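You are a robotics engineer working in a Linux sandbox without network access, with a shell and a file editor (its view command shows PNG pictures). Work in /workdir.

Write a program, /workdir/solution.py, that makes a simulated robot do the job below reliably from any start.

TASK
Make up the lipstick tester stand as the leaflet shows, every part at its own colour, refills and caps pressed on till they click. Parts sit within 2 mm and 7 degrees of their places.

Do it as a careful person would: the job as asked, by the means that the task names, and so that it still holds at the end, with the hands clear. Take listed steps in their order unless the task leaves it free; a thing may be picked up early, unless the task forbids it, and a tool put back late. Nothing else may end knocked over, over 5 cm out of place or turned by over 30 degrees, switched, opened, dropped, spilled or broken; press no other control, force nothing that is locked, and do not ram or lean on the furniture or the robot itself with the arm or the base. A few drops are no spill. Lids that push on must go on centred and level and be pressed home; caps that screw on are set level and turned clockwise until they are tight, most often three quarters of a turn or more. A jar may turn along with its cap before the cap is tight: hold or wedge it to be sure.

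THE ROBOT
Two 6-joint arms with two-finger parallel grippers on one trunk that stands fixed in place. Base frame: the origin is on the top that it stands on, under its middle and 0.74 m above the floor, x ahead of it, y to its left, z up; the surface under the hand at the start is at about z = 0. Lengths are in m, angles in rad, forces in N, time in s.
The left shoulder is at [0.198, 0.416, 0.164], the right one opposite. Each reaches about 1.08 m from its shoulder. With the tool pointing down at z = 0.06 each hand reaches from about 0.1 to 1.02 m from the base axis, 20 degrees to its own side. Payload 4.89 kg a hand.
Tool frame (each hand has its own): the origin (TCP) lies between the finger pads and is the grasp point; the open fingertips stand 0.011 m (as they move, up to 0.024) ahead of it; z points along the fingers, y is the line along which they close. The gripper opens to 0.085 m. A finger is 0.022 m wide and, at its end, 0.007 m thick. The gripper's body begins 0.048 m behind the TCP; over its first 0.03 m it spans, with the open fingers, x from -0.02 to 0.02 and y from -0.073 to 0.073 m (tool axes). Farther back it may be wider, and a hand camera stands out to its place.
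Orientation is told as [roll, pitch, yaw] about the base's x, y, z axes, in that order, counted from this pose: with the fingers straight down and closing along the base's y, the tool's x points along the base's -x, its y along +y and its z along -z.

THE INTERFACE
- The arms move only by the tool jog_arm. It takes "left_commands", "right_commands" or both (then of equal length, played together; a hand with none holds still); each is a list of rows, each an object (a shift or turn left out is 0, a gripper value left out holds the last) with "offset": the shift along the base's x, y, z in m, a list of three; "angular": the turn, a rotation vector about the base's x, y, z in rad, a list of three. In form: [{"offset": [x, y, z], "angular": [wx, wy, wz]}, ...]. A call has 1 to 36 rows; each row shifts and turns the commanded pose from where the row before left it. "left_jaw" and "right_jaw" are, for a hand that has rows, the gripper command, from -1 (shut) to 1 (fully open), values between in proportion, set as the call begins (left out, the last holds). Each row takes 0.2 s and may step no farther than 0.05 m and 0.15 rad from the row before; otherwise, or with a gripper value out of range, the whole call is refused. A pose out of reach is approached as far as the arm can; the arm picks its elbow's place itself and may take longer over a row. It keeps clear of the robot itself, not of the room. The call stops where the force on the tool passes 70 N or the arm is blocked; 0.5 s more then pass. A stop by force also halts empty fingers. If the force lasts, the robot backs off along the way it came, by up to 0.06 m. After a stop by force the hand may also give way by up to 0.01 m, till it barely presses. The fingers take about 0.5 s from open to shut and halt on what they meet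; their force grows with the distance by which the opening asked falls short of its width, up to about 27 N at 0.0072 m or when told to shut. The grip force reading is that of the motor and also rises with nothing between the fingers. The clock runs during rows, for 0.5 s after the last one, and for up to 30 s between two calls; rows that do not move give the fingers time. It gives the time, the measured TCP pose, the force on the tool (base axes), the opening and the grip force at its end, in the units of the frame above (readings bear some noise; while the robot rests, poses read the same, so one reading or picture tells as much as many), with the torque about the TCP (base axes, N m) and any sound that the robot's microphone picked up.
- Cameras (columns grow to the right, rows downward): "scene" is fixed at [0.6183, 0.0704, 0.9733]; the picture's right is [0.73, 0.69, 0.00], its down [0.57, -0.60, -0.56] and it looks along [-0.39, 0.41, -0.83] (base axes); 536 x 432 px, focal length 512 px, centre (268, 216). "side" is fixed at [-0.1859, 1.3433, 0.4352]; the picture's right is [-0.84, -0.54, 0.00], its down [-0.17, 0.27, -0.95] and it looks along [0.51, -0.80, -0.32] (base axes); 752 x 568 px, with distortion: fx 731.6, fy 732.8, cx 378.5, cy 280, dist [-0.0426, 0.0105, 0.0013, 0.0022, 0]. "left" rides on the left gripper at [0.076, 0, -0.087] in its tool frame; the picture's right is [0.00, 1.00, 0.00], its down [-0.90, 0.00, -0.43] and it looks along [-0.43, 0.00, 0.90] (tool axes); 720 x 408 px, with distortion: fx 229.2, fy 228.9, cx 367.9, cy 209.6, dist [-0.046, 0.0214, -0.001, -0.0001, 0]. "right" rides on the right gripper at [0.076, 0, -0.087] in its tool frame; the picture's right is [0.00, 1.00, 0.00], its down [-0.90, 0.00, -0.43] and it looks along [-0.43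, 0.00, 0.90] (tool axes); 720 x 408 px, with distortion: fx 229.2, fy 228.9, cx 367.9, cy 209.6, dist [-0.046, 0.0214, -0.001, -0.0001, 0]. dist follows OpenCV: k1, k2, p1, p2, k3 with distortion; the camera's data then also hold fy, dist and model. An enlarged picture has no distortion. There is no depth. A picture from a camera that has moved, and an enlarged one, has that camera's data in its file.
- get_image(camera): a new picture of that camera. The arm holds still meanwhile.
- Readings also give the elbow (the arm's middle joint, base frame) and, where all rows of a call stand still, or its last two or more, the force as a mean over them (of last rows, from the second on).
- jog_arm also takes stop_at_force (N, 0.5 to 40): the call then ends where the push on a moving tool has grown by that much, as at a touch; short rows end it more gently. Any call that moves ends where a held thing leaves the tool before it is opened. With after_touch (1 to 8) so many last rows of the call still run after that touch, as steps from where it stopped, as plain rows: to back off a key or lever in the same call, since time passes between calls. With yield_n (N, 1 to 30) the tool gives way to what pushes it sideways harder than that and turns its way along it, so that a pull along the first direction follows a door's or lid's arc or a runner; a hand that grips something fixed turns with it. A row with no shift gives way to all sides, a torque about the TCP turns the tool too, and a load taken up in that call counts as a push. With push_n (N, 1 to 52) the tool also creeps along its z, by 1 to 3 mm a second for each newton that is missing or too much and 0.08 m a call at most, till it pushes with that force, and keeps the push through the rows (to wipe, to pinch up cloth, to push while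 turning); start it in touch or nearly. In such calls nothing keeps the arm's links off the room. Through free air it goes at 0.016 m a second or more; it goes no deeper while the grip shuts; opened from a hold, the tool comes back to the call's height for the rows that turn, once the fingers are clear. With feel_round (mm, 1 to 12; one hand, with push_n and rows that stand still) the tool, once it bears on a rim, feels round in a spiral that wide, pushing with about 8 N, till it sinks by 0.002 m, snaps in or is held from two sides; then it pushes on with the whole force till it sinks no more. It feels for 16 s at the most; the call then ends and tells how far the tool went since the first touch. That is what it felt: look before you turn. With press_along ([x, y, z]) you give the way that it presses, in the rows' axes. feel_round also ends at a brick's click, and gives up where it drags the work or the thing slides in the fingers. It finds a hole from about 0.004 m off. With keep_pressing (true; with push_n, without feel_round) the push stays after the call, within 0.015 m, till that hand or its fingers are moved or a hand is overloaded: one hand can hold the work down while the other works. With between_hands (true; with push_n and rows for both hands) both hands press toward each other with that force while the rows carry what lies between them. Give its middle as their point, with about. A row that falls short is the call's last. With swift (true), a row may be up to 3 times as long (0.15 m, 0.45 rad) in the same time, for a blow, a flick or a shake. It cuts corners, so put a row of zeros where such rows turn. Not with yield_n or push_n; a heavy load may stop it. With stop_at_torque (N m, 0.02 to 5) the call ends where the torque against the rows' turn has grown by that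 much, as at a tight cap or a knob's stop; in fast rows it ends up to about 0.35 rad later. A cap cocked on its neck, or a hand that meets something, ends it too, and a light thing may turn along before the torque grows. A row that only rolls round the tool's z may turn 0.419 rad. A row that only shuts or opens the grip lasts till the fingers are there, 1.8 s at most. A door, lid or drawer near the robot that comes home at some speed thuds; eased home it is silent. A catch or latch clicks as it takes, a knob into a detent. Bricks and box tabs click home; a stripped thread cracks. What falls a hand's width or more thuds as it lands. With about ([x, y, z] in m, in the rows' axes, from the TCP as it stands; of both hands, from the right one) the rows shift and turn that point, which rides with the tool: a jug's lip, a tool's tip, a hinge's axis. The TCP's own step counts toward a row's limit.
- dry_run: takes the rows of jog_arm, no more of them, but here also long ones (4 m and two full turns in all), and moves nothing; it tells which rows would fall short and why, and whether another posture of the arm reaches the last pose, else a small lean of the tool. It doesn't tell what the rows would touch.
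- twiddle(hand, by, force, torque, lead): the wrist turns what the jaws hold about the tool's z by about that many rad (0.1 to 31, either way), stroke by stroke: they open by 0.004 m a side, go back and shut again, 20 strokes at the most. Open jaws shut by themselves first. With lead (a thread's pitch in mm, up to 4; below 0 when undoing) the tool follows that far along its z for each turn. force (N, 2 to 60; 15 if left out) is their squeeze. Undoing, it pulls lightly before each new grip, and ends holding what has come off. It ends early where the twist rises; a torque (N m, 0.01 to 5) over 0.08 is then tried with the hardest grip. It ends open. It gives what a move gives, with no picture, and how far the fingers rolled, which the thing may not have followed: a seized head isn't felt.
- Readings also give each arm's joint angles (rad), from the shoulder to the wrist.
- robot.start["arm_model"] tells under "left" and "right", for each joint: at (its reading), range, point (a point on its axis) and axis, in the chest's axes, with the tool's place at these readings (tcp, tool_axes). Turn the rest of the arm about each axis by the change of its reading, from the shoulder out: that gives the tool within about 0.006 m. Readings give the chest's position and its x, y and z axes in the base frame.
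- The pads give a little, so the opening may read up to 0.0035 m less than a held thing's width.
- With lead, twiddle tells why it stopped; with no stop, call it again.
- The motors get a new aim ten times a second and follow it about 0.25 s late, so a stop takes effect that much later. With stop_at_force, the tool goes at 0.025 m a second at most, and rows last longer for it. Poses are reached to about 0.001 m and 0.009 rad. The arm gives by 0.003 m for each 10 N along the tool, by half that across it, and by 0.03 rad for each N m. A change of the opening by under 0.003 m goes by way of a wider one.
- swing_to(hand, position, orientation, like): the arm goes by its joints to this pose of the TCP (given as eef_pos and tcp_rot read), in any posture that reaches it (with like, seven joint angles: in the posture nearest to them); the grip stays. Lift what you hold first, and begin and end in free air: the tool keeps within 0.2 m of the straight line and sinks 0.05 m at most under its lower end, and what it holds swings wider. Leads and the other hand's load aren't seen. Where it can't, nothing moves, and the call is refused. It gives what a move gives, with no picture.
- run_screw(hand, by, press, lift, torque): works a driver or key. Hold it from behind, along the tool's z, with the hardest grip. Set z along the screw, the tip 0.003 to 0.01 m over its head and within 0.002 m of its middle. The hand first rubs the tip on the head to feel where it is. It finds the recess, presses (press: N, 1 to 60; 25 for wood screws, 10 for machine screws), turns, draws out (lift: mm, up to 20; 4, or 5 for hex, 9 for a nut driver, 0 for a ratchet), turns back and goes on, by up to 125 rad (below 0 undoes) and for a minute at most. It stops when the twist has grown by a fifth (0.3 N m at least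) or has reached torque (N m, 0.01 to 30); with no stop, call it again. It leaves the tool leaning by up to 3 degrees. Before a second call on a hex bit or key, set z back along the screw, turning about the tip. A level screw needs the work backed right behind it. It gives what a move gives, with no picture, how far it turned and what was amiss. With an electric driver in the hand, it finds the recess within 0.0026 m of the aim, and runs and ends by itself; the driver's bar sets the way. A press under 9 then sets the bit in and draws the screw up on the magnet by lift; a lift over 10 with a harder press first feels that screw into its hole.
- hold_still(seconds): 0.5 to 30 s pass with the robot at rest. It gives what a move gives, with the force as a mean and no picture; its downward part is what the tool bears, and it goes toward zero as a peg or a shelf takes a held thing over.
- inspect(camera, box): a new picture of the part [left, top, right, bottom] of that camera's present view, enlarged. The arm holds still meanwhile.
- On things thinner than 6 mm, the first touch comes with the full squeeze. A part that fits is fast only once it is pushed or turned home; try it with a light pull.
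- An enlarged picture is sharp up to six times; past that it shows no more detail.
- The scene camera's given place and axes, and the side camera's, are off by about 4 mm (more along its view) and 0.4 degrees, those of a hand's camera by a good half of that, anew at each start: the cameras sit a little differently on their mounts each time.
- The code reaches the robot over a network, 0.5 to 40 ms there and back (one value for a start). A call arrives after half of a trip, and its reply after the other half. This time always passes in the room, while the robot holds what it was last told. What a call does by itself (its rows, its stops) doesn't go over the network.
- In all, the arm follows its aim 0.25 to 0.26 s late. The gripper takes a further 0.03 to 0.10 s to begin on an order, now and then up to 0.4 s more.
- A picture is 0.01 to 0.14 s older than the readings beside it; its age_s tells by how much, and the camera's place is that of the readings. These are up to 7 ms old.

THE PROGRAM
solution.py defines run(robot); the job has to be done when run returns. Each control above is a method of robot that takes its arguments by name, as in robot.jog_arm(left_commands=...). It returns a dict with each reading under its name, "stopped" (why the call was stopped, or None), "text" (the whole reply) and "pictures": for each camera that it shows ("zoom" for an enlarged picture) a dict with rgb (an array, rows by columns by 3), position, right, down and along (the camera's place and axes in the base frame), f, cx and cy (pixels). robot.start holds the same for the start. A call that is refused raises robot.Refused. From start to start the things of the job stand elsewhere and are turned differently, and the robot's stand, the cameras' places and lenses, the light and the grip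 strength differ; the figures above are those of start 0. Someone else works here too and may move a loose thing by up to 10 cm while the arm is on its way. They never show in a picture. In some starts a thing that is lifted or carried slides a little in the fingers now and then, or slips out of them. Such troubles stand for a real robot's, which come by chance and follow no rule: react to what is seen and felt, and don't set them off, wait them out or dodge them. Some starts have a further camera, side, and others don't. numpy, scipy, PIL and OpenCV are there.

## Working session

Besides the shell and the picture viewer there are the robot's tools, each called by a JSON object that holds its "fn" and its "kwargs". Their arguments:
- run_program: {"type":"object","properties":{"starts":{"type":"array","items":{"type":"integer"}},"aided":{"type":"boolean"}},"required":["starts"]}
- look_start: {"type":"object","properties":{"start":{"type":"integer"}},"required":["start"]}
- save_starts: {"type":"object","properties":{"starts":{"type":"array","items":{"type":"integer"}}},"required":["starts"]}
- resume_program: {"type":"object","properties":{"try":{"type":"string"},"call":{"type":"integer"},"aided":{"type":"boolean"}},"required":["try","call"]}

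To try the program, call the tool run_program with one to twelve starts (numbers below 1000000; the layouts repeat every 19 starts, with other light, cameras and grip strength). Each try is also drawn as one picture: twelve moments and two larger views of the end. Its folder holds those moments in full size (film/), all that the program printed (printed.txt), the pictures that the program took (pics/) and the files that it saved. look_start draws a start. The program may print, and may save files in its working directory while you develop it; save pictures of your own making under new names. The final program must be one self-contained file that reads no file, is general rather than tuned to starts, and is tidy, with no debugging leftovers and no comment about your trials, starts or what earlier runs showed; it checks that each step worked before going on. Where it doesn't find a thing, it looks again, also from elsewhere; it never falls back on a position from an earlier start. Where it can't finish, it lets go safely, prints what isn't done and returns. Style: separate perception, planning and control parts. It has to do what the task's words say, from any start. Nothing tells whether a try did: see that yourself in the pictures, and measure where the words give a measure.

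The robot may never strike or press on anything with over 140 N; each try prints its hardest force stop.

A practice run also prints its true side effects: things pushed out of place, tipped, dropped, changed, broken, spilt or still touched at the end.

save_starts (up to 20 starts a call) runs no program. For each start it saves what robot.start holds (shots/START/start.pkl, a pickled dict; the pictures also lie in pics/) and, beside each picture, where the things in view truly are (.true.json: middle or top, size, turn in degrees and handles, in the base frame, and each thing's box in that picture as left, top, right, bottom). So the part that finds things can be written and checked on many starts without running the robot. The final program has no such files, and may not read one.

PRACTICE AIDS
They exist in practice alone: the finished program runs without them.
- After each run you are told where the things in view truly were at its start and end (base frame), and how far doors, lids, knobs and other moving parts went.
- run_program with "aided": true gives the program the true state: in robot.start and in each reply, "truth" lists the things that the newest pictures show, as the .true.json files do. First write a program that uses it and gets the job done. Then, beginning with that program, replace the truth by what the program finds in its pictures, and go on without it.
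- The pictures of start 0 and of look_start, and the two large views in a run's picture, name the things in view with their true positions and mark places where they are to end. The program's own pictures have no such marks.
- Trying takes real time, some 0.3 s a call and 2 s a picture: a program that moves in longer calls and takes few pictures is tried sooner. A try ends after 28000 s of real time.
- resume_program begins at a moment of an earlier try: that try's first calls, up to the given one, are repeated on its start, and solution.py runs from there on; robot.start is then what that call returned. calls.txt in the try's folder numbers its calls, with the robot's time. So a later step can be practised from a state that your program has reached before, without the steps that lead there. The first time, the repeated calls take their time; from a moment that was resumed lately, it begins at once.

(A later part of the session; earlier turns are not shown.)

```bash
cd /workdir && cat src/a_base.py src/b_things.py
```

```text
"""Makes up the lipstick tester stand: four cases, four refills, four caps and the header sign.

The file has four parts: the model of the robot and the job, perception, planning and control.
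"""
import contextlib
import copy
import functools
import itertools
from collections import Counter
from dataclasses import dataclass, field, replace

import cv2
import numpy as np
from scipy import ndimage
from scipy.optimize import linear_sum_assignment
from scipy.spatial.transform import Rotation

# ======================================================================================
# Model: geometry, the robot and the things of the job
# ======================================================================================

X, Y, Z = np.eye(3)
DOWN = np.diag([-1.0, 1.0, -1.0])


def turn(vector):
    """Rotation matrix of a rotation vector."""
    return Rotation.from_rotvec(vector).as_matrix()


def rotvec(matrix):
    return Rotation.from_matrix(matrix).as_rotvec()


def norm(v):
    return np.linalg.norm(v, axis=-1)


def unit(v):
    return v / np.maximum(norm(v), 1e-12)[..., None]


def dot(a, b):
    return (a * b).sum(-1)


def wrap(angle, period=2 * np.pi):
    return (angle + period / 2) % period - period / 2


def heading(angle):
    """Level unit vector that points at this angle."""
    return np.stack([np.cos(angle), np.sin(angle), np.zeros_like(angle)], -1)


def bearing(v):
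    return np.arctan2(v[..., 1], v[..., 0])


def frame(position=(0, 0, 0), rotation=np.eye(3)):
    """Poses are 4 x 4 matrices; most functions also take stacks of them."""
    position, rotation = np.asarray(position, float), np.asarray(rotation, float)
    pose = np.zeros(np.broadcast_shapes(position.shape[:-1], rotation.shape[:-2]) + (4, 4))
    pose[..., :3, :3], pose[..., :3, 3], pose[..., 3, 3] = rotation, position, 1
    return pose


def origin(pose):
    return pose[..., :3, 3]


def axes(pose):
    return pose[..., :3, :3]


def shifted(pose, offset):
    return frame(origin(pose) + offset, axes(pose))


def carry(pose, points):
    """Points (n x 3) given in the frame of a pose, in the base frame."""
    return points @ np.swapaxes(axes(pose), -1, -2) + origin(pose)[..., None, :]


def between(a, b, count):
    """Poses on the straight way from a (left out) to b."""
    steps = np.arange(1, count + 1)[:, None] / count
    return frame(origin(a) + steps * (origin(b) - origin(a)), turn(steps * rotvec(axes(b) @ axes(a).T)) @ axes(a))


def segment_distance(points, a, b):
    along = np.clip(dot(points - a, b - a) / dot(b - a, b - a), 0, 1)
    return norm(points - a - along[..., None] * (b - a))


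def pointing_down(position, yaw):
    """Tool pose with the fingers straight down and the camera looking toward this heading."""
    return frame(position, turn(np.multiply.outer(yaw, Z)) @ DOWN)


def square(half_x, half_y, x=0.0, y=0.0):
    return np.array([(x + a * half_x, y + b * half_y, 0) for a, b in ((1, 1), (-1, 1), (-1, -1), (1, -1))])


def circle(radius, corners=32):
    return radius * heading(np.arange(corners) * 2 * np.pi / corners)


class Prism:
    """A convex ring drawn up along z, with the paint of its side and of its ends."""

    def __init__(self, ring, low, high, side=None, ends=None):
        self.ring, self.low, self.high, self.side, self.ends = ring, low, high, side, ends
        self.points = np.concatenate([ring + low * Z, ring + high * Z])
        self.outward = unit(np.cross(np.roll(ring, -1, 0) - ring, Z))
        self.normals, self.bounds = np.r_[self.outward, [-Z, Z]], np.r_[dot(self.outward, ring), -low, high]

    def skin(self, spacing):
        """Points spread over the surface."""
        rim = np.concatenate([np.linspace(a, b, int(norm(b - a) / spacing) + 1, endpoint=False)
                              for a, b in zip(self.ring, np.roll(self.ring, -1, 0))])
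        levels = np.linspace(self.low, self.high, int((self.high - self.low) / spacing) + 2)
        return np.concatenate([rim + z * Z for z in levels] + [(rim[::2] + self.ring.mean(0)) / 2 + self.high * Z])

    def hides(self, eye, points, margin):
        """Whether the solid, grown by a margin, stands between the eye and each point."""
        start, end = self.normals @ eye - self.bounds - margin, points @ self.normals.T - self.bounds - margin
        share = start / np.where(start == end, 1e-12, start - end)
        enter = np.where(start > 0, np.where(end < 0, share, 2), 0).max(1)
        leave = np.where(end > 0, np.where(start < 0, share, -1), 1).min(1)
        return enter < leave

    def edges(self, eye):
        """The edges that face the eye: start, end, a direction into the painted face (or 0) and its paint."""
        ring, ahead = self.ring, np.roll(self.ring, -1, 0)
        facing = (dot(eye - ring, self.outward) > 0) & bool(self.side)
        found = []
        for level, up in ((self.high, 1), (self.low, -1)):
            end_seen = bool(self.ends) and up * (eye[2] - level) > 0
            for k in np.flatnonzero(facing | end_seen):
                inward = 0 * Z if facing[k] and end_seen else -up * Z if facing[k] else -self.outward[k]
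                found.append((ring[k] + level * Z, ahead[k] + level * Z, inward))
        for k in np.flatnonzero(facing != np.roll(facing, 1)):
            found.append((ring[k] + self.low * Z, ring[k] + self.high * Z, unit(ring.mean(0) - ring[k])))
        return np.array(found).reshape(-1, 3, 3)


class Plate(Prism):
    """A ring in x and z drawn out along y; it only serves to give edges."""

    def edges(self, eye):
        return super().edges(eye[[0, 2, 1]])[..., [0, 2, 1]]


FULL_OPENING = 0.085
PAD_HALF_WIDTH = 0.011
CAMERA_EYE = np.array([0.076, 0, -0.087])


def tip_reach(opening):
    """How far the fingertips stand ahead of the TCP."""
    return np.sqrt(0.0571 ** 2 - (opening / 2 - 0.0049) ** 2) - 0.0329 + 0.0094 * opening


def hand_solids(opening):
    """The camera, the gripper's body and its fingers in the tool frame."""
    tip, half = tip_reach(opening), opening / 2
    solids = [Prism(square(0.016, 0.014, 0.082), -0.118, -0.083), Prism(circle(0.040, 12), -0.16, -0.078),
              Prism(square(0.015, 0.069), -0.092, -0.078), Prism(square(0.0105, 0.02, -0.0455), -0.12, -0.085),
              Prism(square(0.02, 0.02), -0.078, -0.06)]
    for side in (-1, 1):
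        for width, inner, outer, back, front in ((0.011, half, half + 0.008, tip - 0.010, tip),
                                                 (0.011, half, half + 0.015, tip - 0.036, tip - 0.010),
                                                 (0.018, half + 0.004, half + 0.030, tip - 0.052, tip - 0.036),
                                                 (0.020, 0.004, min(0.073, half + 0.05), -0.078, tip - 0.060)):
            solids.append(Prism(square(width, (outer - inner) / 2, 0, side * (outer + inner) / 2), back, front))
    return solids


class Arm:
    """Kinematics of one arm, and how far its hand keeps from the robot's own body."""

    JOINTS = [0, 1, 3, 4, 5, 6]

    def __init__(self, name, start):
        model, chest = start["arm_model"][name], np.array(start["chest position"])
        points = np.array(model["point"])[self.JOINTS] + chest
        spins = np.array(model["axis"])[self.JOINTS]
        self.limits = np.array(model["range"])[self.JOINTS]
        self.sense, self.base = np.sign(spins[0, 2]), points[0]
        side = self.sense * spins[1]
        self.shoulder_out, self.elbow_out, self.wrist_out = (points[[1, 2, 4]] - points[0]) @ side
        self.upper, self.fore = (norm(v - (v @ side) * side) for v in np.diff(points[1:4], axis=0))
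        to_tool = np.array(model["tcp"]) + chest - points[4]
        self.wrist, self.tool = abs(to_tool @ spins[4]), to_tool @ np.array(model["tool_axes"])[2]

    def joints(self, pose):
        """Inverse kinematics with the elbow up; NaN where the pose is out of reach."""
        ahead = pose[..., :3, 2]
        flange = origin(pose) - self.tool * ahead - self.base
        with np.errstate(invalid="ignore"):
            swing = bearing(flange) - self.sense * np.arcsin(self.wrist_out / norm(flange[..., :2]))
            out, across = heading(swing), heading(swing + np.pi / 2)
            link = unit(np.cross(ahead, across))
            wrist = flange - self.wrist * link
            far, high = dot(wrist, out), wrist[..., 2]
            elbow = np.arccos((far ** 2 + high ** 2 - self.upper ** 2 - self.fore ** 2) / (2 * self.upper * self.fore))
        lift = np.arctan2(far, high) - np.arctan2(self.fore * np.sin(elbow), self.upper + self.fore * np.cos(elbow))
        pitch = wrap(lift + elbow - np.arctan2(-link[..., 2], dot(link, out)) - 1.8) + 1.8
        lean = wrap(np.pi / 2 - np.arctan2(self.sense * dot(ahead, across), dot(ahead, np.cross(across, link))))
        back = -pose[..., :3, 0]
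        roll = -self.sense * np.arctan2(dot(back, np.cross(link, ahead)), dot(back, link))
        return np.stack([self.sense * wrap(swing), lift, elbow, pitch, lean, roll], -1)

    def links(self, q):
        """Forward kinematics: the tool's pose and the corner points of the arm."""
        swing = self.sense * q[..., 0]
        out, across = heading(swing), heading(swing + np.pi / 2)
        side = self.sense * across
        lift, bend, pitch, lean, roll = (a[..., None] for a in (
            q[..., 1], q[..., 1] + q[..., 2], q[..., 1] + q[..., 2] - q[..., 3], q[..., 4] - np.pi / 2, -self.sense * q[..., 5]))
        upper = self.upper * (np.cos(lift) * Z + np.sin(lift) * out)
        elbow = self.base + self.elbow_out * side + upper
        wrist1 = elbow + self.fore * (np.cos(bend) * Z + np.sin(bend) * out)
        wrist2 = wrist1 + (self.wrist_out - self.elbow_out) * side
        link = np.cos(pitch) * out - np.sin(pitch) * Z
        ahead = np.cos(lean) * np.cross(across, link) - np.sin(lean) * side
        first = -np.cos(roll) * link - np.sin(roll) * np.cross(link, ahead)
        flange = wrist2 + self.wrist * link
        pose = frame(flange + self.tool * ahead, np.stack([first, np.cross(ahead, first), ahead], -1))
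        return dict(pose=pose, side=side, shoulder=self.base + self.shoulder_out * side, upper=upper,
                    elbow=elbow, wrist1=wrist1, wrist2=wrist2, flange=flange)

    def capsules(self, q):
        """The arm as capsules (end, end, radius), from its foot to the hand's body."""
        k = self.links(q)
        base, shoulder, side = self.base + 0 * k["side"], k["shoulder"], k["side"]
        foot = base * (1, 1, 0)
        return [(foot - 0.01 * Z, foot + 0.044 * Z, 0.092),
                (foot + 0.063 * Z, base + 0.02 * Z, 0.0863),
                (shoulder - 0.1 * side, shoulder + 0.02 * side, 0.0687),
                (shoulder, shoulder + 0.4 * k["upper"], 0.089),
                (shoulder, shoulder + k["upper"], 0.07),
                (shoulder + k["upper"], k["elbow"], 0.07),
                (k["elbow"], k["wrist1"], 0.055),
                (k["wrist1"] - 0.02 * side, k["wrist2"], 0.055),
                (k["wrist2"], k["flange"], 0.055),
                (k["flange"], origin(k["pose"]) - 0.03 * k["pose"][..., :3, 2], 0.08)]

    def shoulder_gap(self, q, points):
        """Least gap from the shoulder and the upper arm to some points."""
        capsules = self.capsules(q)
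        return np.min([segment_distance(points, a[..., None, :], b[..., None, :]).min(-1, initial=1) - r
                       for a, b, r in (capsules[2], capsules[4])], 0)

    def clearance(self, q, opening, others=()):
        """Least gap from the hand and wrist to the arm's root and to other capsules; -1 beyond the joints' range."""
        k = self.links(q)
        tip, half = tip_reach(opening), opening / 2
        balls = [(0.0788, 0, -0.1052, 0.0201)] + [(0, 0, z, 0.0551) for z in (-0.1, -0.14, -0.18, -0.22)]
        for s in (-1, 1):
            balls += [(0, s * (half - 0.0028), tip + 0.0035, 0.0024), (0, s * (half + 0.0024), tip - 0.0161, 0.0135),
                      (0, s * (half + 0.0134), tip - 0.0579, 0.0221), (0, s * 0.0398, -0.0797, 0.0289)]
        balls = np.array(balls)
        link = unit(k["flange"] - k["wrist2"])
        wrist = [k["wrist2"] + d * link for d in (-0.02, 0.02, 0.06, 0.1)] + [k["wrist1"] + d * k["side"] for d in (-0.02, 0.03, 0.08)]
        centres = np.concatenate([carry(k["pose"], balls[:, :3]), np.stack(wrist, -2)], -2)
        radii = np.r_[balls[:, 3], [0.0337] * 4, [0.0527] * 3]
        gaps = [(segment_distance(centres, a[..., None, :], b[..., None, :]) - radii).min(-1) - r
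                for a, b, r in self.capsules(q)[:4] + list(others)]
        forearm = np.stack([k["elbow"] + d * (k["wrist1"] - k["elbow"]) for d in np.linspace(0, 1, 7)], -2)
        gaps += [segment_distance(forearm, a, b).min(-1) - r - 0.05 for a, b, r in others]
        within = ((q > self.limits[:, 0] + 0.04) & (q < self.limits[:, 1] - 0.04)).all(-1) & (q[..., 2] > 0.3)
        return np.where(within, np.min(gaps, 0), -1.0)


TRUNK = [(0.0 * Z, 0.2 * Z - 0.03 * X, 0.07), (0.2 * Z - 0.045 * X, 0.8 * Z - 0.225 * X, 0.055)]


COLOURS = ("red", "orange", "pink", "purple")
SIGN = ("sign", "")
STEPS = [[(kind, colour) for colour in COLOURS] for kind in ("case", "refill", "cap")] + [[SIGN]]
PITCH, SWATCH_Y, WELL_Y, SLOT_Y = 0.046, -0.038, -0.012, 0.036
STAND_TOP, WELL_FLOOR = 0.026, 0.012
HEIGHT = {"stand": STAND_TOP, "case": 0.036, "refill": 0.063, "cap": 0.048, "sign": 0.100, "holder": 0.018, "rack": 0.028,
          "display": 0.1, "spot": 0.04}
SEAT = {"case": WELL_FLOOR, "refill": 0.028, "cap": 0.050, "sign": WELL_FLOOR}
MOUTH = {"case": STAND_TOP, "refill": 0.048, "cap": 0.092, "sign": STAND_TOP}
WIDTH = {"case": 0.022, "refill": 0.016, "cap": 0.021, "sign": 0.004}
SIGN_FOOT, RACK_FLOOR = 0.005, 0.008
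FLAT_REFILL = np.radians(97)


def slot_x(index):
    return (index - 1.5) * PITCH


# The things as convex solids, from the foot up. A thing's frame lies in the middle of its foot.
SHAPES = {
    "case": [Prism(square(0.011, 0.011), 0, 0.036, "colour", "colour")],
    "refill": [Prism(circle(0.0075), 0, 0.020, "gold", "gold"), Prism(circle(0.0105), 0.020, 0.022, "gold", "gold"),
               Prism(circle(0.008), 0.022, 0.041, "gold", "gold"), Prism(circle(0.0061), 0.041, 0.059, "colour")],
    "cap": [Prism(circle(0.0105), 0, 0.044, "clear"), Prism(circle(0.0097), 0.044, 0.048, "colour")],
    "sign": [Prism(square(0.070, 0.002), 0, 0.100, "pale", "pale")],
    "holder": [Prism(square(0.078, 0.022), 0, 0.018, "brown", "brown")],
    "rack": [Prism(square(0.048, 0.048), 0, 0.028, "pale", "pale")],
    "stand": [Prism(square(0.100, 0.050), 0, STAND_TOP, "clear", "clear")],
    "display": [Prism(square(0.100, 0.050), 0, 0.1)],
    "spot": [Prism(circle(0.06, 8), 0, 0.04)],
}

SIGN_RING = np.concatenate([[(-0.07, 0, 0), (0.07, 0, 0)], circle(0.01, 24)[:7] + (0.06, 0.09, 0), circle(0.01, 24)[6:13] + (-0.06, 0.09, 0)])

# The solids and painted faces whose edges show sharply in a close picture.
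OUTLINES = {
    "case": [Prism(square(0.011, 0.011), 0.0004, 0.0348, "colour", "colour")],
    "refill": [Prism(circle(0.0076), 0.0015, 0.020, "gold", "gold"), *SHAPES["refill"][1:3], Prism(circle(0.0061), 0.0425, 0.059, "colour")],
    "cap": [Prism(circle(0.0106), -0.0003, 0.0406, "clear"), Prism(circle(0.0107), 0.0406, 0.0455, "colour"),
            Prism(circle(0.0091), 0.048, 0.048, None, "colour")],
    "sign": [Plate(SIGN_RING, -0.002, 0.002, "plain", "plain")],
    "rack": SHAPES["rack"],
    "stand": [Prism(square(0.012, 0.007, slot_x(k), SWATCH_Y), STAND_TOP, STAND_TOP, None, "any") for k in range(4)]
             + [Prism(square(0.100, 0.050), STAND_TOP, STAND_TOP, None, "clear")],
}


@dataclass(eq=False)
class Thing:
    kind: str
    colour: str
    pose: np.ndarray
    score: float = 0.0

    @property
    def name(self):
        return f"{self.colour} {self.kind}".strip()

    @property
    def key(self):
        return self.kind, self.colour

    @property
    def middle(self):
        return origin(self.pose) + self.pose[:3, 2] * HEIGHT[self.kind] / 2

    @property
    def tilt(self):
        return np.arccos(np.clip(self.pose[2, 2], -1, 1))

    @property
    def corners(self):
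        return carry(self.pose, np.concatenate([solid.points for solid in SHAPES[self.kind]]))

    @property
    def ends(self):
        return origin(self.pose), 2 * self.middle - origin(self.pose)

    def skin(self, spacing):
        return carry(self.pose, np.concatenate([solid.skin(spacing) for solid in SHAPES[self.kind]]))

    def contains(self, point, margin):
        inside = carry(np.linalg.inv(self.pose), point[None])[0]
        return any((solid.normals @ inside - solid.bounds).max() < margin for solid in SHAPES[self.kind])

    def hides(self, eye, points, margin):
        inside = carry(np.linalg.inv(self.pose), np.r_[eye[None], points])
        return np.any([solid.hides(inside[0], inside[1:], margin) for solid in SHAPES[self.kind]], 0)


def standing(position, yaw=0.0):
    return frame(position, turn(np.multiply.outer(yaw, Z)))


def flat_sign(middle, yaw):
    """Pose of the sign as it lies on the table with its top toward this heading."""
    return standing(middle * (1, 1, 0), yaw) @ frame((-HEIGHT["sign"] / 2, 0, WIDTH["sign"] / 2), np.array([Y, Z, X]).T)


def along(foot, axis):
    """Pose of a thing with its axis this way and its y level."""
    across = unit(np.cross(Z, axis)) if abs(axis[2]) < 0.9999 else Y
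    return frame(foot, np.stack([np.cross(across, axis), across, axis], -1))
```

```bash
cd /workdir && cat src/e_map.py; cat dev/lg.sh dev/ev.sh dev/rec.py dev/rl.py build.sh
```

```text
LEVELS = np.array([0.004, 0.015, 0.026, 0.04, 0.055, 0.07, 0.085, 0.1, 0.115])
TALL_SLOPE, BOARD_AREA, WALL, DROP = 2.0, 0.035, 1.0, 0.2
FIRM = 60


def disc(radius):
    return cv2.getStructuringElement(cv2.MORPH_ELLIPSE, (2 * int(round(radius / TABLE_GRID.cell)) + 1,) * 2)


def footprint(points):
    """The cells of the table that lie under the hull of some points."""
    mask = np.zeros(TABLE_GRID.shape, np.uint8)
    cv2.fillConvexPoly(mask, np.int32(np.round(16 * cv2.convexHull(np.float32(TABLE_GRID.cells(points))))), 1, shift=4)
    return mask > 0


class Clutter:
    """How high things that are no part of the job may stand, carved out from where views show bare table."""

    def __init__(self, bases):
        self.bases = bases
        self.bare, self.sight = np.zeros((2, len(LEVELS)) + TABLE_GRID.shape, np.float32)

    def add(self, view, known):
        bare = np.uint8(view["table"] > 0.4)
        for thing in known:
            if view.faces(thing.corners):
                grown = thing.corners + 0.005 * unit(thing.corners - thing.middle)
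                cv2.fillConvexPoly(bare, cv2.convexHull(np.int32(view.project(grown))), 1)
        bare = np.float32(cv2.erode(bare, np.ones((3, 3), np.uint8))) * view["open"]
        for k, level in enumerate(LEVELS):
            self.bare[k] += TABLE_GRID.warp(view, bare, level)
            self.sight[k] += TABLE_GRID.warp(view, view["open"], level)

    def maps(self, holder):
        """The heights, and the mask of free table.

        A large patch of clutter is a leaflet's board, which leans back; all beyond the table's far edge counts as wall.
        """
        free = self.bare > np.clip(0.3 * self.sight, 0.6, 2.6)
        free[:3] &= np.logical_and.accumulate(free[3::-1])[:0:-1]
        labels, _ = ndimage.label(cv2.morphologyEx(np.uint8(free[0]), cv2.MORPH_OPEN, disc(0.012)))
        table = labels == 1 + np.bincount(labels.ravel(), minlength=2)[1:].argmax()
        within = footprint(np.array([TABLE_GRID.point(*cell) for cell in np.argwhere(table)[::7]]))
        blocked = ~free[0] & (cv2.erode(np.uint8(within), disc(0.045)) > 0)
        for base in self.bases:
            blocked &= ~footprint(base + circle(0.11))
        if holder:
            blocked &= ~footprint(carry(holder.pose, square(0.086, 0.03)))
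        blocked = cv2.morphologyEx(np.uint8(blocked), cv2.MORPH_OPEN, np.ones((3, 3), np.uint8))
        inward = cv2.distanceTransform(np.uint8((blocked > 0) | ~cv2.dilate(np.uint8(table), disc(0.003)).astype(bool)), cv2.DIST_L2, 3) * TABLE_GRID.cell
        hull = np.where(free.any(0), LEVELS[free.argmax(0)], np.minimum(LEVELS[-1] + TALL_SLOPE * inward, 0.28))
        labels, _ = ndimage.label(blocked)
        board = (blocked > 0) & (np.bincount(labels.ravel())[labels] * TABLE_GRID.cell ** 2 > BOARD_AREA)
        front = ndimage.grey_closing(np.where(board.any(1), board.argmax(1), board.shape[1]), 41)
        behind = (np.arange(board.shape[1]) - front[:, None]) * TABLE_GRID.cell
        hull = np.where(board & (behind > -0.007), np.minimum(hull, 0.015 + TALL_SLOPE * behind), hull)
        walls = np.arange(TABLE_GRID.shape[1]) > np.percentile(np.nonzero(table)[1], 99.9) + 0.02 / TABLE_GRID.cell
        return cv2.dilate(np.float32(hull * blocked + WALL * walls), disc(0.003)), table


@dataclass
class Scene:
    """All that is known of the table: the stand with the parts seated in it, the loose parts and the clutter."""
    stand: Thing
    colours: list
    clutter: np.ndarray
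    table: np.ndarray
    rack: Thing = None
    holder: Thing = None
    loose: dict = field(default_factory=dict)
    seated: set = field(default_factory=set)
    rejected: list = field(default_factory=list)
    searched: list = field(default_factory=list)

    @property
    def edge_row(self):
        """The row of cells along the table's left edge."""
        return np.flatnonzero(self.table.sum(1) > 50).max()

    def seat(self, kind, colour):
        """A part as it stands when it is home."""
        x, y = (0, SLOT_Y) if kind == "sign" else (slot_x(self.colours.index(colour)), WELL_Y)
        return Thing(kind, colour, self.stand.pose @ frame((x, y, SEAT[kind])))

    def fixtures(self):
        return [self.stand] + [self.seat(*key) for key in sorted(self.seated)]

    def supports(self):
        return [thing for thing in (self.stand, self.rack) if thing]

    def over_seat(self, part):
        """Whether a part stands in its seat, home or not."""
        offset = origin(part.pose) - origin(self.seat(*part.key).pose)
        return norm(offset[:2]) < 0.003 and offset[2] < MOUTH[part.kind] - SEAT[part.kind] - 0.004 and part.tilt < 0.1

    def topmost(self):
        """The seated parts that have no other seated on them."""
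        above = {"case": "refill", "refill": "cap"}
        return [(kind, colour) for kind, colour in sorted(self.seated) if (above.get(kind), colour) not in self.seated]

    def clear(self, thing):
        """Drops what was taken for clutter in the place of a thing."""
        if self.clutter is not None:
            self.clutter[cv2.dilate(np.uint8(footprint(thing.corners)), disc(0.012)) > 0] = 0

    def is_news(self, part):
        """Whether a part is seen well, and either in a new place or better than before."""
        known = self.loose.get(part.key)
        return part.score > 0.5 and (not known or norm(part.middle - known.middle) > 0.012 or part.score > known.score + 0.05)

    def note(self, parts):
        """Takes in loose parts that new views show."""
        for part in parts:
            if part.key not in self.loose:
                self.clear(part)
            self.loose[part.key] = part
            if part.kind == "sign" and abs(origin(part.pose)[2] - SIGN_FOOT) < 0.002 and part.tilt < 0.1:
                self.holder = Thing("holder", "", standing(origin(part.pose) * (1, 1, 0), bearing(part.pose[:3, 0])))

    def note_rack(self, rack):
        if rack:
            self.rack = rack
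            self.clear(rack)

    def things(self, but=None):
        """All known things but one part, and but the refill that this part would cover."""
        covered = ("refill", but[1]) if but and but[0] == "cap" else None
        things = self.fixtures() + list(self.loose.values()) + [self.rack, self.holder]
        return [thing for thing in things if thing and thing.key not in (but, covered)]

    def relief(self, but=None):
        """The height of what stands on each cell of the table; beyond its left edge there is a drop."""
        heights = self.clutter.copy()
        beyond = heights[self.edge_row + 3:]
        beyond[beyond == 0] = -DROP
        for thing in self.things(but):
            for solid in SHAPES[thing.kind]:
                points = carry(thing.pose, solid.points)
                under = footprint(points)
                heights[under] = np.maximum(heights[under], points[:, 2].max())
        return heights


def survey_scene(views, stand, colours, bases):
    """Builds the scene from views of the whole table."""
    rack, sign = find_rack(views), find_sign(views)
    scene = Scene(stand, colours, None, None, rack)
    scene.note(find_parts(views, scene) + [sign] * bool(sign))
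    clutter = Clutter([base * (1, 1, 0) for base in bases])
    for view in views:
        clutter.add(view, [thing for thing in scene.things() if thing.kind not in ("sign", "holder")])
    scene.clutter, scene.table = clutter.maps(scene.holder)
    return scene


def pale_places(views, scene, point):
    """Groups of places round a point that are pale from all sides and belong to nothing known, the nearest group first."""
    levels, heights, shares = np.array([0.003, 0.018, 0.033, 0.048, 0.063, 0.1]), scene.relief(SIGN), []
    searched = footprint(point + circle(0.24)) & (cv2.dilate(np.uint8(scene.table), disc(0.03)) > 0) & (scene.clutter < 0.03)
    for level in levels:
        sight = sum(TABLE_GRID.warp(v, v["open"], level) for v in views)
        share = np.float32(sum(TABLE_GRID.warp(v, v["pale"] * v["open"], level) for v in views) / np.maximum(sight, 2))
        shares.append((cv2.dilate(share, disc(0.006)) * searched * (heights < level + 0.008))[::4, ::4])
    labels, count = ndimage.label(np.array(shares) > 0.55, np.ones((3, 3, 3)))
    depth, groups = ndimage.uniform_filter(np.array(shares), (1, 5, 5)), []
    for cells in (np.argwhere(labels == k + 1) for k in range(count)):
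        best = cells[np.argsort(-depth[tuple(cells.T)])[:400]]
        groups += [np.array([TABLE_GRID.point(4 * row, 4 * column) + levels[k] * Z for k, row, column in best])] * (len(best) > 12)
    return sorted(groups, key=lambda places: norm(places - point).min())[:3]


def sign_guesses(places, views, count=4):
    """Unlike poses of the sign with its middle at one of some places, in which it covers pale pixels and has none round it."""
    yaw, tilt, roll = (a.ravel() for a in np.meshgrid(*map(np.radians, (range(0, 360, 12), range(0, 91, 10), (0, 12, -12, 90)))))
    attitudes = Rotation.from_euler("ZXY", np.c_[yaw, tilt, roll][(tilt < 1.5) | (roll == 0)]).as_matrix()
    face = np.array([(x, 0, z) for x in (-0.06, -0.03, 0.03, 0.06) for z in (-0.04, 0, 0.04)])
    rim = np.array([(x, 0, z) for x in (-0.082, -0.05, 0.05, 0.082) for z in (-0.062, -0.03, 0.03, 0.062) if (abs(x) > 0.07) != (abs(z) > 0.05)])
    lowest = places[:, 2:] - 0.07 * abs(attitudes[:, 2, 0]) - 0.05 * abs(attitudes[:, 2, 2])
    rows, columns = np.nonzero((lowest > -0.008) & ((lowest < 0.034) | (places[:, 2:] > 0.09)))
    poses, merits, found = frame(places[rows], attitudes[columns]), [], []
    for some in np.array_split(poses, len(poses) // 20000 + 1):
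        inner, outer = carry(some, face), carry(some, rim)
        merits.append(sum((v.sample("pale", inner) - v.sample("table", inner)).mean(1) - 0.7 * v.sample("pale", outer).mean(1) for v in views))
    for pose in poses[np.argsort(-np.concatenate(merits))[:300]] @ frame(-HEIGHT["sign"] / 2 * Z):
        sign = Thing("sign", "", pose)
        if len(found) < count and all(norm(sign.corners[:, None] - other.corners).min(0).max() > 0.025 for other in found):
            found.append(sign)
    return found


def sign_as_it_rests(sign, views, others):
    """The sign with its round corners at the end where the views show them, and flat on the table if it is nearly so."""
    def square_foot(way):
        tips = carry(way.pose, np.array([(x, 0, 0.0015) for x in (-0.0685, 0.0685)]))
        return np.mean(np.concatenate([v.sample("pale", tips)[v.unhidden(tips, others, 0.001)] for v in views] + [[0.5]]))
    sign = max(sign, turned_over(sign), key=lambda way: square_foot(way) + 2 * way.pose[2, 2] ** 3)
    if abs(sign.corners[:, 2]).max() < 0.011:
        return fit_edges(replace(sign, pose=flat_sign(sign.middle, bearing(sign.pose[:3, 2]))), views, "xyw", others)
    return fit_edges(sign, views, "xyzts", others)


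def find_fallen_sign(views, scene, point):
    """The header sign somewhere round a point, however it stands, leans or lies."""
    others, fits = scene.things(SIGN), []
    plain = [view.without([scene.rack.corners] if scene.rack else []) for view in views]
    for places in pale_places(plain, scene, point):
        for guess in sign_guesses(places, plain):
            rough = fit_shape(guess, plain, "xyzts", (0.008, 0.008, 0.005, 0.004, 0.003, 0.002, 0.001))
            sign = sign_as_it_rests(fit_edges(rough, views, "xyzts", others, (0.008, 0.005, 0.003)), views, others)
            shown = sum(view.unhidden(sign.corners, (), 0).mean() > 0.7 for view in views)
            if shown > 1 and sign.corners[:, 2].min() > -0.004 and scene.table[footprint(sign.middle + circle(0.04, 8))].any():
                fits.append(replace(sign, score=0.7 * sign.score + 0.3 * rough.score))
    return max(fits, key=lambda sign: sign.score, default=None)


def leads(key, views, scene):
    """Places worth a close look for a missing part: spare spots of its colour, and new things on the bare table."""
    known, last, clutter = scene.things(key), scene.loose.get(key), Clutter([])
    for view in views:
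        clutter.add(view, known)
    bare = cv2.erode(np.uint8(scene.table & (scene.clutter == 0)), disc(0.006)) > 0
    covered = bare & (clutter.sight[0] > 1.5) & (clutter.bare[0] < 0.25 * clutter.sight[0])
    _, _, stats, middles = cv2.connectedComponentsWithStats(cv2.morphologyEx(np.uint8(covered), cv2.MORPH_OPEN, disc(0.003)))
    found = [(TABLE_GRID.point(*middle[::-1]), min(area / (600 if key == SIGN else 40), 1)) for middle, area in zip(middles[1:], stats[1:, 4])]
    for point, near in spare_spots(views, key[1], known) if key != SIGN else ():
        old = scene.clutter[footprint(point + circle(0.012, 8))].any()
        found.append((point * (1, 1, 0), 0.1 if old else 0.5 + 0.15 * len(near)))
    found = [(Thing(*key, flat_sign(point, 0.0)) if key == SIGN else Thing("spot", "", frame(point)), merit) for point, merit in found]
    if key == SIGN:
        signs = find_sign(views), last and find_fallen_sign(best_views(views, last.middle) or views, scene, last.middle)
        found += [(sign, 2.5 * sign.score) for sign in signs if sign]
    spots = []
    for spot, _ in sorted(found, key=lambda lead: (norm(lead[0].middle - last.middle) if last else 0) - lead[1]):
        if all(norm(spot.middle - other.middle) > 0.03 for other in spots + scene.searched):
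            spots.append(spot)
    return spots


def locate_stand(views, scene):
    """The stand wherever it may be in these views, or None."""
    stand = find_stand(views, scene.colours)[0]
    if stand:
        others = replace(scene, stand=stand).fixtures()[1:]
        stand = fit_edges(stand, best_views(views, stand.middle, 3) or views, "xyw", others, (0.005, 0.003, 0.0015))
    return stand if stand and stand.score > 0.35 else None


def hiding(scene, thing):
    """The known things that may hide some of this one."""
    return [other for other in scene.things() if other.key != thing.key and norm(other.middle - thing.middle) < 0.16]


def see_loose(part, view, scene, earlier=()):
    """A loose part as one close view shows it; None if it is no longer there. Earlier views help to tell its ends apart."""
    free = posture(part)
    rough = fit_shape(part, [view], free.replace("z", "").replace("t", ""))
    seen = max((fit_edges(start, [view], free, hiding(scene, part)) for start in (part, rough)), key=lambda fit: fit.score)
    if "z" in free:
        seen = settled(seen, view.eye, scene.supports())
        seen = fit_edges(seen, [view], posture(seen).replace("z", ""), hiding(scene, part), (0.001, 0.0007))
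    there = seen.score > 0.6 or seen.score > 0.25 and Window(view, seen).likeness(seen, False) > 0.35
    return mouth_found(seen, [view, *earlier], hiding(scene, part)) if there else None


def fit_in_hand(part, view, moves, stiffness, reaches=(0.002, 0.0012, 0.0007)):
    """Fits a part between the pads, and scores it by the edges that a slide would shift."""
    part = fit_edges(part, [view], moves, (), reaches, stiffness)
    edges = Edges(part, view, 0.0012)
    telling = 0.05 + (edges.ways @ axes(part.pose).T @ view.tool[:3, 1]) ** 2
    found = np.minimum(2.5 * edges.weights, edges.trust) * np.exp(-(edges.errors(part.pose) / 3.5) ** 2)
    return replace(part, score=float(telling @ found / (telling @ edges.trust + 1)))


def see_gripped(part, view):
    """A part that the fingers have just closed on, and that still rests on its surface; None if it is not there."""
    closing = view.tool[:3, 1]
    moves = 0.001 * np.array([np.r_[closing, 0 * X], np.r_[unit(np.cross(closing, Z)), 0 * X], np.r_[Z, 0 * X]])
    fits = [fit_in_hand(replace(part, pose=nudged(part, far * moves[1])), view, moves, (10, 1, FIRM)) for far in (0, -2.5, 2.5, -5, 5, -8, 8)]
    seen = max(fits, key=lambda fit: fit.score - 20 * norm(fit.middle - part.middle))
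    return seen if seen.score > 0.5 else see_held(replace(seen, score=1.0), view)


def see_held(part, view):
    """A part in the fingers: it is where it was gripped, unless the view shows clearly that it slid or swung."""
    closing = view.tool[:3, 1]
    axis = max(part.pose[:3, 2], -view.tool[:3, 2], key=lambda way: abs(way @ closing) < 0.85)
    pivot, lever = np.cross(closing, part.middle - origin(view.tool)), norm(origin(part.pose) - origin(view.tool))
    moves = 0.001 * np.array([np.r_[closing, 0 * X], np.r_[axis, 0 * X], np.r_[np.cross(closing, axis), 0 * X], np.r_[pivot, closing] / lever])
    firm = fit_in_hand(part, view, moves, (10, FIRM, FIRM, FIRM), (0.001, 0.0007))
    if firm.score > max(part.score - 0.08, 0.6):
        return firm

    def best(start, move, offsets, stiffness):
        starts = (replace(start, pose=nudged(start, far * move)) for far in offsets)
        return max((fit_in_hand(start, view, moves, stiffness) for start in starts), key=lambda fit: fit.score)
    swings, loose = 3 * np.arange(-int(75 * lever), int(75 * lever) + 1), (10, 0.5, FIRM, 0.5)
    slid = best(part, moves[1], (0, -3, -6, -9, -13), (10, 0, FIRM, FIRM))
    swung = max(best(part, moves[3], swings, loose), best(slid, moves[3], swings, loose), key=lambda fit: fit.score)
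    swung = best(swung, moves[1], (0, -3, 3, -6), loose)
    anyhow = best(fit_shape(part, [view], moves), moves[2], (0, -2, 2), (10, 1, 1, 1))
    seen = max(zip((firm, slid, swung, anyhow), (0, 0.08, 0.15, 0.22)), key=lambda fit: fit[0].score - fit[1])[0]
    return seen if seen.score > 0.3 else None


def see_stand(view, scene, held=None):
    """The stand as one close view shows it: the known one if the view shows too little of it, None if it has moved."""
    others = scene.fixtures()[1:] + [held] * bool(held)
    stand = fit_edges(scene.stand, [view], "xyw", others, (0.003, 0.0015, 0.0008))
    marks = [carry(stand.pose, square(0.008, 0.004, slot_x(k), SWATCH_Y) + STAND_TOP * Z) for k in range(4)]
    coloured = np.concatenate([view.sample(colour, points)[view.unhidden(points, others, 0.002)] for colour, points in zip(scene.colours, marks)])
    if len(coloured) > 2 and coloured.mean() < 0.3:
        return None
    return stand if len(coloured) > 5 and stand.score > 0.6 else scene.stand


def see_seated(key, views, scene):
    """A part as it stands in its seat, home or higher; None if the views do not show it there."""
    seat = scene.seat(*key)
    others = [other for other in scene.fixtures() if other.key != key and other.key != ("refill", seat.colour)]
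    alone = [[view] for view in views if key != SIGN or abs(unit(view.eye - seat.middle) @ seat.pose[:3, 1]) > 0.15]
    moves = np.r_[freedoms(seat, "xyz"), [0.001 * np.r_[seat.pose[:3, 1], -2 * seat.pose[:3, 0] / HEIGHT["sign"]]]][:3 + (key == SIGN)]
    starts = [up * moves[2] for up in (0, 4, 8, 12)] + [lean * move for move in moves[3:] for lean in (-2.5, 2.5)]
    for some in [views] * (len(views) > 1) + alone:
        fits = [fit_edges(replace(seat, pose=nudged(seat, start)), some, moves, others, stiffness=(20, 20, 0, 0.3)[:len(moves)]) for start in starts]
        best = max(fits, key=lambda fit: fit.score - 10 * norm(fit.middle - seat.middle))
        if best.score > (0.5 if len(some) == len(views) else 0.58):
            return mouth_found(best, some, others)
    return None


def is_home(part, scene):
    return bool(part) and part.tilt < 0.033 and abs(part.middle - scene.seat(*part.key).middle).max() < 0.003
#!/bin/sh
# lg.sh RUN FROM TO : log lines in a range of calls
awk -v a=$2 -v b=$3 '{n=substr($1,2)+0; if(n>=a&&n<=b) print}' /workdir/runs/$1/log.txt | sed "s/{'stop_at_force': \([0-9.]*\)}/f\1/; s/  */ /g; s/ tilt / t/" | cut -c1-${4:-170}
#!/bin/sh
# ev.sh RUN FROM TO : the main events only
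sh /workdir/dev/lg.sh $1 $2 $3 ${4:-210} | grep -E 'DROP|TROUBLE|find_parts|find_sign|fallen|make_room|push_n|leads|transfer|bring_home|set_down|see_loose|see_gripped|see_seated|feel_round $|leant|slide' | sed 's/bring_home/>>/; s/ a([^)]*)//'


# ---- practice recorder
import pickle, time as _time, traceback
LOG, CALLS, TRUTH, EVENTS = [], [], {}, []
def _tn(t): return {'case':'%s lipstick case','cap':'%s-topped cap','refill':'%s lipstick refill','sign':'%scream header sign','stand':'%sblack tester stand'}[t.kind]%t.colour
def _f(v, k=1000, d=1): return '(' + ' '.join(('%.' + str(d) + 'f') % (k * x) for x in v) + ')'
def _log(*a, loud=False):
    line = '#%d %.0fs ' % (len(CALLS), next((x[2]['time'] for x in CALLS[::-1] if 'time' in x[2]), 0)) + ' '.join(map(str, a)); LOG.append(line)
    if loud: print(line)
class _Rec:
    def __init__(self, robot): self.robot, self.start, self.Refused = robot, robot.start, robot.Refused
    def __getattr__(self, name):
        def call(**k):
            r = getattr(self.robot, name)(**k); s = dict(r)
            s['pictures'] = {c: dict(p, rgb=cv2.imencode('.jpg', p['rgb'], [cv2.IMWRITE_JPEG_QUALITY, 98, cv2.IMWRITE_JPEG_SAMPLING_FACTOR, cv2.IMWRITE_JPEG_SAMPLING_FACTOR_444])[1]) for c, p in (r.get('pictures') or {}).items()}
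            CALLS.append((name, k, s))
            for t in r.get('truth', []) or []: TRUTH[t['name']] = t
            if name == 'jog_arm' and (r['stopped'] or r.get('heard') or 'stop_at_force' in k or 'push_n' in k):
                _log('  jog', {a: b for a, b in k.items() if 'commands' not in a}, _f(r['left_eef_pos']), 'F', _f(r['left_force'], 1), 'w%.1f' % (1e3 * r['left_gripper_width']), r.get('heard') or '', (r['stopped'] or '').replace('stopped in row', 'STOP').replace('(left hand): ', '').replace('the force on the tool changed by as much as was asked', 'touch').split(';')[0][:110], [x for x in r if ' ' in x and 'joint' not in x and 'chest' not in x and 'stop' not in x] or '')
            return r
        return call
def _err(t):
    T = TRUTH.get(_tn(t))
    return 'err ' + _f(t.middle - T['centre']) + ' tilt %.0f/%d' % (np.degrees(t.tilt), T['tilt']) if T else ''
def _watch(name, show):
    fn = globals()[name]
    def w(*a, **k):
        r = fn(*a, **k); _log(' ', name, show(r, *a))
        views = [x for y in a for x in (y if isinstance(y, list) else [y]) if isinstance(x, View)]
        if views:
            EVENTS.append((name, len(CALLS), [replace(x, clutter=None, table=None, loose=dict(x.loose), seated=set(x.seated), rejected=list(x.rejected)) if isinstance(x, Scene) else None if isinstance(x, (View, list)) else x for x in a],
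                       r, (views[0].tool, views[0].opening, dict(vars(views[0].camera))), dict(TRUTH), [(v.call, v.tool, v.opening) for v in views]))
        return r
    globals()[name] = w
_vinit = View.__init__
def _vi(self, *a): _vinit(self, *a); self.call = len(CALLS)
View.__init__ = _vi
def _d(r, t): return 'None' if r is None else '%s s%.2f d%s a%s %s' % (r.name, r.score, _f(r.middle - t.middle), _f(rotvec(axes(r.pose) @ axes(t.pose).T), 57.3), _err(r))
for n in ('see_loose', 'see_held', 'see_gripped'): _watch(n, lambda r, p, *a: _d(r, p))
_watch('see_stand', lambda r, v, s, *a: 'same' if r is s.stand else _d(r, s.stand)); _watch('locate_stand', lambda r, v, s: _d(r, s.stand))
_watch('see_seated', lambda r, k, v, s: '%d %s' % (len(v), _d(r, s.seat(*k))))
_ps = lambda ps: '; '.join('%s %.2f %s' % (p.name, p.score, _err(p) or _f(p.middle, 1, 3) + ' t%.0f' % np.degrees(p.tilt)) for p in ps if p)
_watch('find_parts', lambda r, *a: _ps(r)); _watch('find_sign', lambda r, *a: _ps([r])); _watch('find_fallen_sign', lambda r, v, *a: '%d views ' % len(v) + _ps([r]) + (' at ' + _f(r.middle, 1, 3) + ' up %.0f' % np.degrees(bearing(r.pose[:3, 2])) if r else ''))
def _method(cls, name, show=None, loud=False):
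    fn = getattr(cls, name)
    def w(self, *a, **k):
        if not show: _log(name, [x for x in a if isinstance(x, tuple)] or '', loud=loud)
        r = fn(self, *a, **k)
        if show: _log(' ', name, show(self, r, *a))
        return r
    setattr(cls, name, w)
for n in ('bring_home', 'line_up', 'press_home', 'release', 'review', 'stand_views', 'find_stand_again', 'set_down', 'search', 'slide_sign', 'make_room'): _method(Job, n)
_method(Hand, 'feel_round', loud=True)
_method(Planner, 'transfer', lambda s, r, p, *a: 'c%.1f' % r[0] + (' lean %.0f doubt %.1f direct %s' % (r[1][1].lean, r[1][1].doubt, r[1][2]) if r[1] else ''))
def _surveyed(s, r):
    import zlib; pickle.dump(zlib.compress(pickle.dumps((s.scene.clutter, s.scene.table))), open('maps.pkl', 'wb'))
    return 'cam %s %s' % (_f(s.hand.camera.offset - s.hand.camera.told), _f(s.hand.camera.twist))
_method(Job, 'first_survey', _surveyed)
def _tinit(self, *a): Exception.__init__(self, *a); _log('TROUBLE', *a, loud=sum('TROUBLE' in l for l in LOG) < 5)
Trouble.__init__ = _tinit
_run = run
def run(robot):
    t0 = _time.process_time()
    try: _run(_Rec(robot))
    except Exception: print(traceback.format_exc()[-900:])
    finally:
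        import resource; _log('end cpu %.0f rss %d' % (_time.process_time() - t0, resource.getrusage(0).ru_maxrss // 1024), loud=True); open('log.txt', 'w').write('\n'.join(LOG) + '\n')
        def plain(x):
            if isinstance(x, (Thing, Scene)): return (type(x).__name__, {k: plain(v) for k, v in vars(x).items()})
            if isinstance(x, dict): return {k: plain(v) for k, v in x.items()}
            return type(x)(plain(v) for v in x) if isinstance(x, (list, tuple)) else x
        pickle.dump(dict(calls=CALLS, events=plain(EVENTS), start=dict(robot.start)), open('rec.pkl', 'wb'))
_watch('leads', lambda r, k, v, s: ' '.join(_f(origin(x.pose)[:2], 1, 3) for x in r[:6]) + ' | true ' + str([(TRUTH[n]['centre'], TRUTH[n]['tilt']) for n in TRUTH if n == _tn(Thing(*k, None))]))

_eh = Job.empty_hand
def _empty(self):
    import sys
    if not isinstance(sys.exc_info()[1], Trouble) or sys.exc_info()[1].__cause__: _log('FAULT', traceback.format_exc()[-700:], loud=True)
    _eh(self)
Job.empty_hand = _empty
import sys,pickle,cv2,glob,numpy as np
sys.path.insert(0,'/workdir'); sys.path.insert(0,'/workdir/dev')
import core as c
from lib import overlay,tname,mont
def unplain(x):
    if isinstance(x,tuple) and len(x)==2 and x[0] in('Thing','Scene') and isinstance(x[1],dict):
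        f={k:unplain(v) for k,v in x[1].items()}; o=object.__new__(getattr(c,x[0])); o.__dict__.update(f); return o
    if isinstance(x,dict): return {k:unplain(v) for k,v in x.items()}
    return type(x)(unplain(v) for v in x) if isinstance(x,(list,tuple)) else x
def decode(p): return cv2.imread(p['file'])[...,::-1].copy() if 'file' in p else cv2.imdecode(p['rgb'],1)
class Run:
    def __init__(s,name):
        s.name=name
        d=pickle.load(open(glob.glob(f'/workdir/runs/{name}*/rec.pkl')[0] if not name[-1].isdigit() else f'/workdir/runs/{name}/rec.pkl','rb')); s.calls,s.start=d['calls'],d['start']; s.events=unplain(d['events'])
        F=sorted(glob.glob(f'/workdir/runs/{name}/pics/*.png'),key=lambda f:int(f.split('/')[-1].split('_')[0])); F=[f for f in F if not f.split('/')[-1].startswith('000')]
        P=[p for _,_,r in s.calls for p in r['pictures'].values()]
        if len(F)==len(P):
            for f,p in zip(F,P): p['file']=f
    def pic(s,n,cam=None):
        P=s.calls[n-1][2]['pictures']; p=dict(P[cam] if cam else list(P.values())[0]); p['rgb']=decode(p); return p
    def view(s,e):
        cam=object.__new__(c.Camera); cam.__dict__.update(e[4][2]); return c.View(s.pic(e[1]),e[4][0],e[4][1],cam)
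    def views(s,e):
        cam=object.__new__(c.Camera); cam.__dict__.update(e[4][2]); arm=c.Arm('left',s.start); return [c.View(s.pic(n),t,o,cam,arm.capsules(arm.joints(t))[:5]) for n,t,o in e[6]]
    def scene(s,e):
        import zlib; sc=[x for x in e[2] if isinstance(x,c.Scene)][0]; sc.clutter,sc.table=pickle.loads(zlib.decompress(pickle.load(open(f'/workdir/runs/{s.name}/maps.pkl','rb')))); return sc
    def ev(s,name,n=None): return [e for e in s.events if e[0]==name and (n is None or e[1]==n)]
class Done(Exception): pass
class Fake:
    """Plays the recorded replies back, whatever is asked."""
    def __init__(s,R,upto): s.R,s.n,s.upto,s.start=R,0,upto,R.start
    class Refused(Exception): pass
    def __getattr__(s,name):
        def call(**k):
            if s.n>=s.upto: raise Done()
            n,_,r=s.R.calls[s.n]; s.n+=1
            if n!=name: raise Done('diverged at %d: %s/%s'%(s.n,name,n))
            return dict(r,pictures={a:dict(p,rgb=decode(p)) for a,p in r['pictures'].items()})
        return call
def replay(name,upto,mod=c):
    R=Run(name); job=mod.Job(Fake(R,upto))
    try: job.work()
    except (Done,mod.Trouble) as e: print("done",e)
    return R,job
cd /workdir; cat src/*.py > dev/core.py
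if [ "$1" = rec ]; then cat dev/core.py dev/rec.py $2 > solution.py; fi
if [ "$1" = final ]; then cp dev/core.py solution.py; fi
```

```bash
cd /workdir && sed -n 170,245p src/f_plan.py; sh dev/ev.sh 026_start128 270 500 | tail -40
```

```text
        return setbacks[key] // 3, key[0] == "cap" and reach < 0.21, reach
    return next((min(set(step) - scene.seated, key=rank) for step in STEPS if not scene.seated.issuperset(step)), None)


class Planner:
    """Chooses grasps, places and routes that keep clear of the robot's body and of what stands on the table."""

    def __init__(self, arm, others, scene, part_key=None):
        self.arm, self.others, self.scene = arm, others, scene
        self.heights, self.rests = scene.relief(part_key), {}
        self.grown = np.array([cv2.dilate(self.heights, disc(margin)) for margin in MARGINS + (0.045,)])
        points = np.concatenate([thing.skin(0.015) for thing in scene.things(part_key) if thing.kind != "stand"] + [np.zeros((0, 3))])
        self.tall = points[(points[:, 2] > 0.07) & (norm(points - arm.base) < 0.3)]
        self.bounds = TABLE_GRID.low + TABLE_GRID.cell * np.percentile(np.argwhere(scene.table)[:, ::-1], (0.1, 99.9), 0)

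    def room(self, points, layers=slice(len(MARGINS))):
        """How many of the margins all points (in the last but one axis) keep."""
        cells = np.clip(np.int32(TABLE_GRID.cells(points) + 0.5), 0, np.array(TABLE_GRID.shape[::-1]) - 1)
        return (points[..., 2] > self.grown[layers][:, cells[..., 1], cells[..., 0]] + 0.0012).all(-1).sum(0)

    def shoulder_cost(self, q, points):
        gap = self.arm.shoulder_gap(q, points)
        return np.where(gap > 0.002, 5 * ramp(gap, 0.022, 0.002), np.inf)

    def elbow_cost(self, q):
        """The camera does not see what stands on the floor behind the arm, so the elbow should stay near the table."""
        ends = np.stack(self.arm.capsules(q)[5][:2], -2)[..., :2]
        return 14 * ramp(abs(ends - np.clip(ends, *self.bounds)).sum(-1).max(-1), 0.2, 0.28) ** 2

    def cost(self, poses, opening, load=None):
        """What each tool pose costs for being near to things; infinite where it is not allowed."""
        fingers, body = hand_skin(round(opening, 3))
        cost = np.full(len(poses), np.inf)
        outposts = np.concatenate([square(PAD_HALF_WIDTH, opening / 2 + out) + (tip_reach(opening) - back) * Z
                                   for out, back in ((0, 0), (0.008, 0), (0.015, 0.01), (0.03, 0.036))])
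        index = np.flatnonzero(self.room(carry(poses, outposts), slice(1)))
        if len(index) > 600:
            cost[index] = np.concatenate([self.cost(poses[some], opening, load) for some in np.array_split(index, len(index) // 300)])
            return cost
        q = self.arm.joints(poses[index])
        gap = self.arm.clearance(np.nan_to_num(q, nan=9.0), opening, self.others)
        index, q, gap = (a[gap > 0.003] for a in (index, q, gap))
        wrist = np.concatenate([np.linspace(a, b, 5, axis=-2) - r * Z for a, b, r in self.arm.capsules(q)[6:9]], -2)
        cost[index] = (2 * ramp(gap, 0.025, 0.007) + 8 * ramp(gap, 0.007, 0.003) + self.shoulder_cost(q, self.tall) + self.elbow_cost(q)
                       + np.where(self.room(wrist, slice(-1, None)), 0, np.inf) + BODY_COST[self.room(carry(poses[index], body))])
        if load is not None:
            cost[index] += self.shoulder_cost(q, carry(poses[index], load))
            fingers = np.concatenate([fingers, load])
        cost[index] += FINGER_COST[self.room(carry(poses[index], fingers))]
        return cost

    def worst(self, stages):
        """The greatest cost of each candidate over several stages, each given as poses and opening."""
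        cost = np.zeros(len(stages[0][0]))
        for poses, opening in stages:
            good = np.isfinite(cost)
            cost[good] = np.maximum(cost[good], self.cost(poses[good], opening))
        return cost

    def sight(self, poses, thing):
        """For each tool pose, the share of a thing's upper half that the camera sees past the other things."""
        points = np.linspace(thing.middle, thing.ends[1], 3)
        lines = np.linspace(points, carry(poses, CAMERA_EYE[None]), 90, axis=-2)
        return self.room(lines[..., 5:, :], slice(1)).mean(-1)

    def effort(self, poses, q):
        """A small cost for leaning the tool and for moving the joints far."""
        lean = np.arccos(np.clip(-poses[:, 2, 2], -1, 1))
        return lean + 0.5 * ramp(-poses[:, 2, 0], 0, 1) + 0.15 * np.nan_to_num(abs(self.arm.joints(poses) - q).max(-1))

    def picks(self, part, holds, q):
        """For each hold that can be had: its cost, the best tool pose for it, and the hold; the cheapest first."""
        found = []
        for width, opening, turns in sorted({(hold.width, hold.opening, hold.turns) for hold in holds}):
            group = [hold for hold in holds if (hold.width, hold.opening, hold.turns) == (width, opening, turns)]
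            poses = (like_poses(part, turns) @ np.array([hold.pose for hold in group])[:, None]).reshape(-1, 4, 4)
#281 467s see_seated 1 orange cap s0.82 d(-0.2 0.4 -0.2) err (0.1 -0.5 -0.2) t0/0
#281 467s >> [('cap', 'red')]
#281 467s transfer c0.6 lean 0 doubt 0.0 direct True
#284 473s see_loose red cap s0.81 d(1.2 -0.2 0.0) err (-0.3 -0.6 0.0) t0/0
#289 479s see_gripped red cap s0.93 d(0.1 -0.2 0.1) err (0.0 -0.7 0.1) t0/0
#303 506s see_seated 1 red cap s0.81 d(-0.5 -0.2 0.3) err (-0.2 -0.1 0.3) t0/0
#303 506s >> [('sign', '')]
#303 506s transfer c0.9 lean -10 doubt 0.0 direct True
#306 510s see_loose sign s0.98 d(0.3 -0.1 0.0) err (0.6 1.4 0.0) t0/0
#311 516s see_gripped sign s0.91 d(0.3 1.2 -0.4) err (0.7 2.5 -0.4) t0/0
#323 535s see_seated 1 None
#329 549s see_seated 3 sign s0.53 d(0.9 0.5 0.7) err (0.6 2.7 -6.3) t1/6
#335 560s see_seated 3 orange cap s0.69 d(0.0 0.5 0.8) err (0.3 -0.5 0.8) t0/0
#335 560s see_seated 3 pink cap s0.71 d(0.9 0.4 0.5) err (0.3 0.1 0.5) t0/0
#335 560s see_seated 3 purple cap s0.75 d(-0.3 0.1 0.5) err (0.3 -0.6 0.5) t0/0
#335 560s see_seated 3 red cap s0.70 d(-0.5 -0.3 0.5) err (-0.3 0.1 0.5) t0/0
#335 560s see_seated 3 sign s0.59 d(0.4 -0.8 0.9) err (0.0 1.4 -6.1) t1/6
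```

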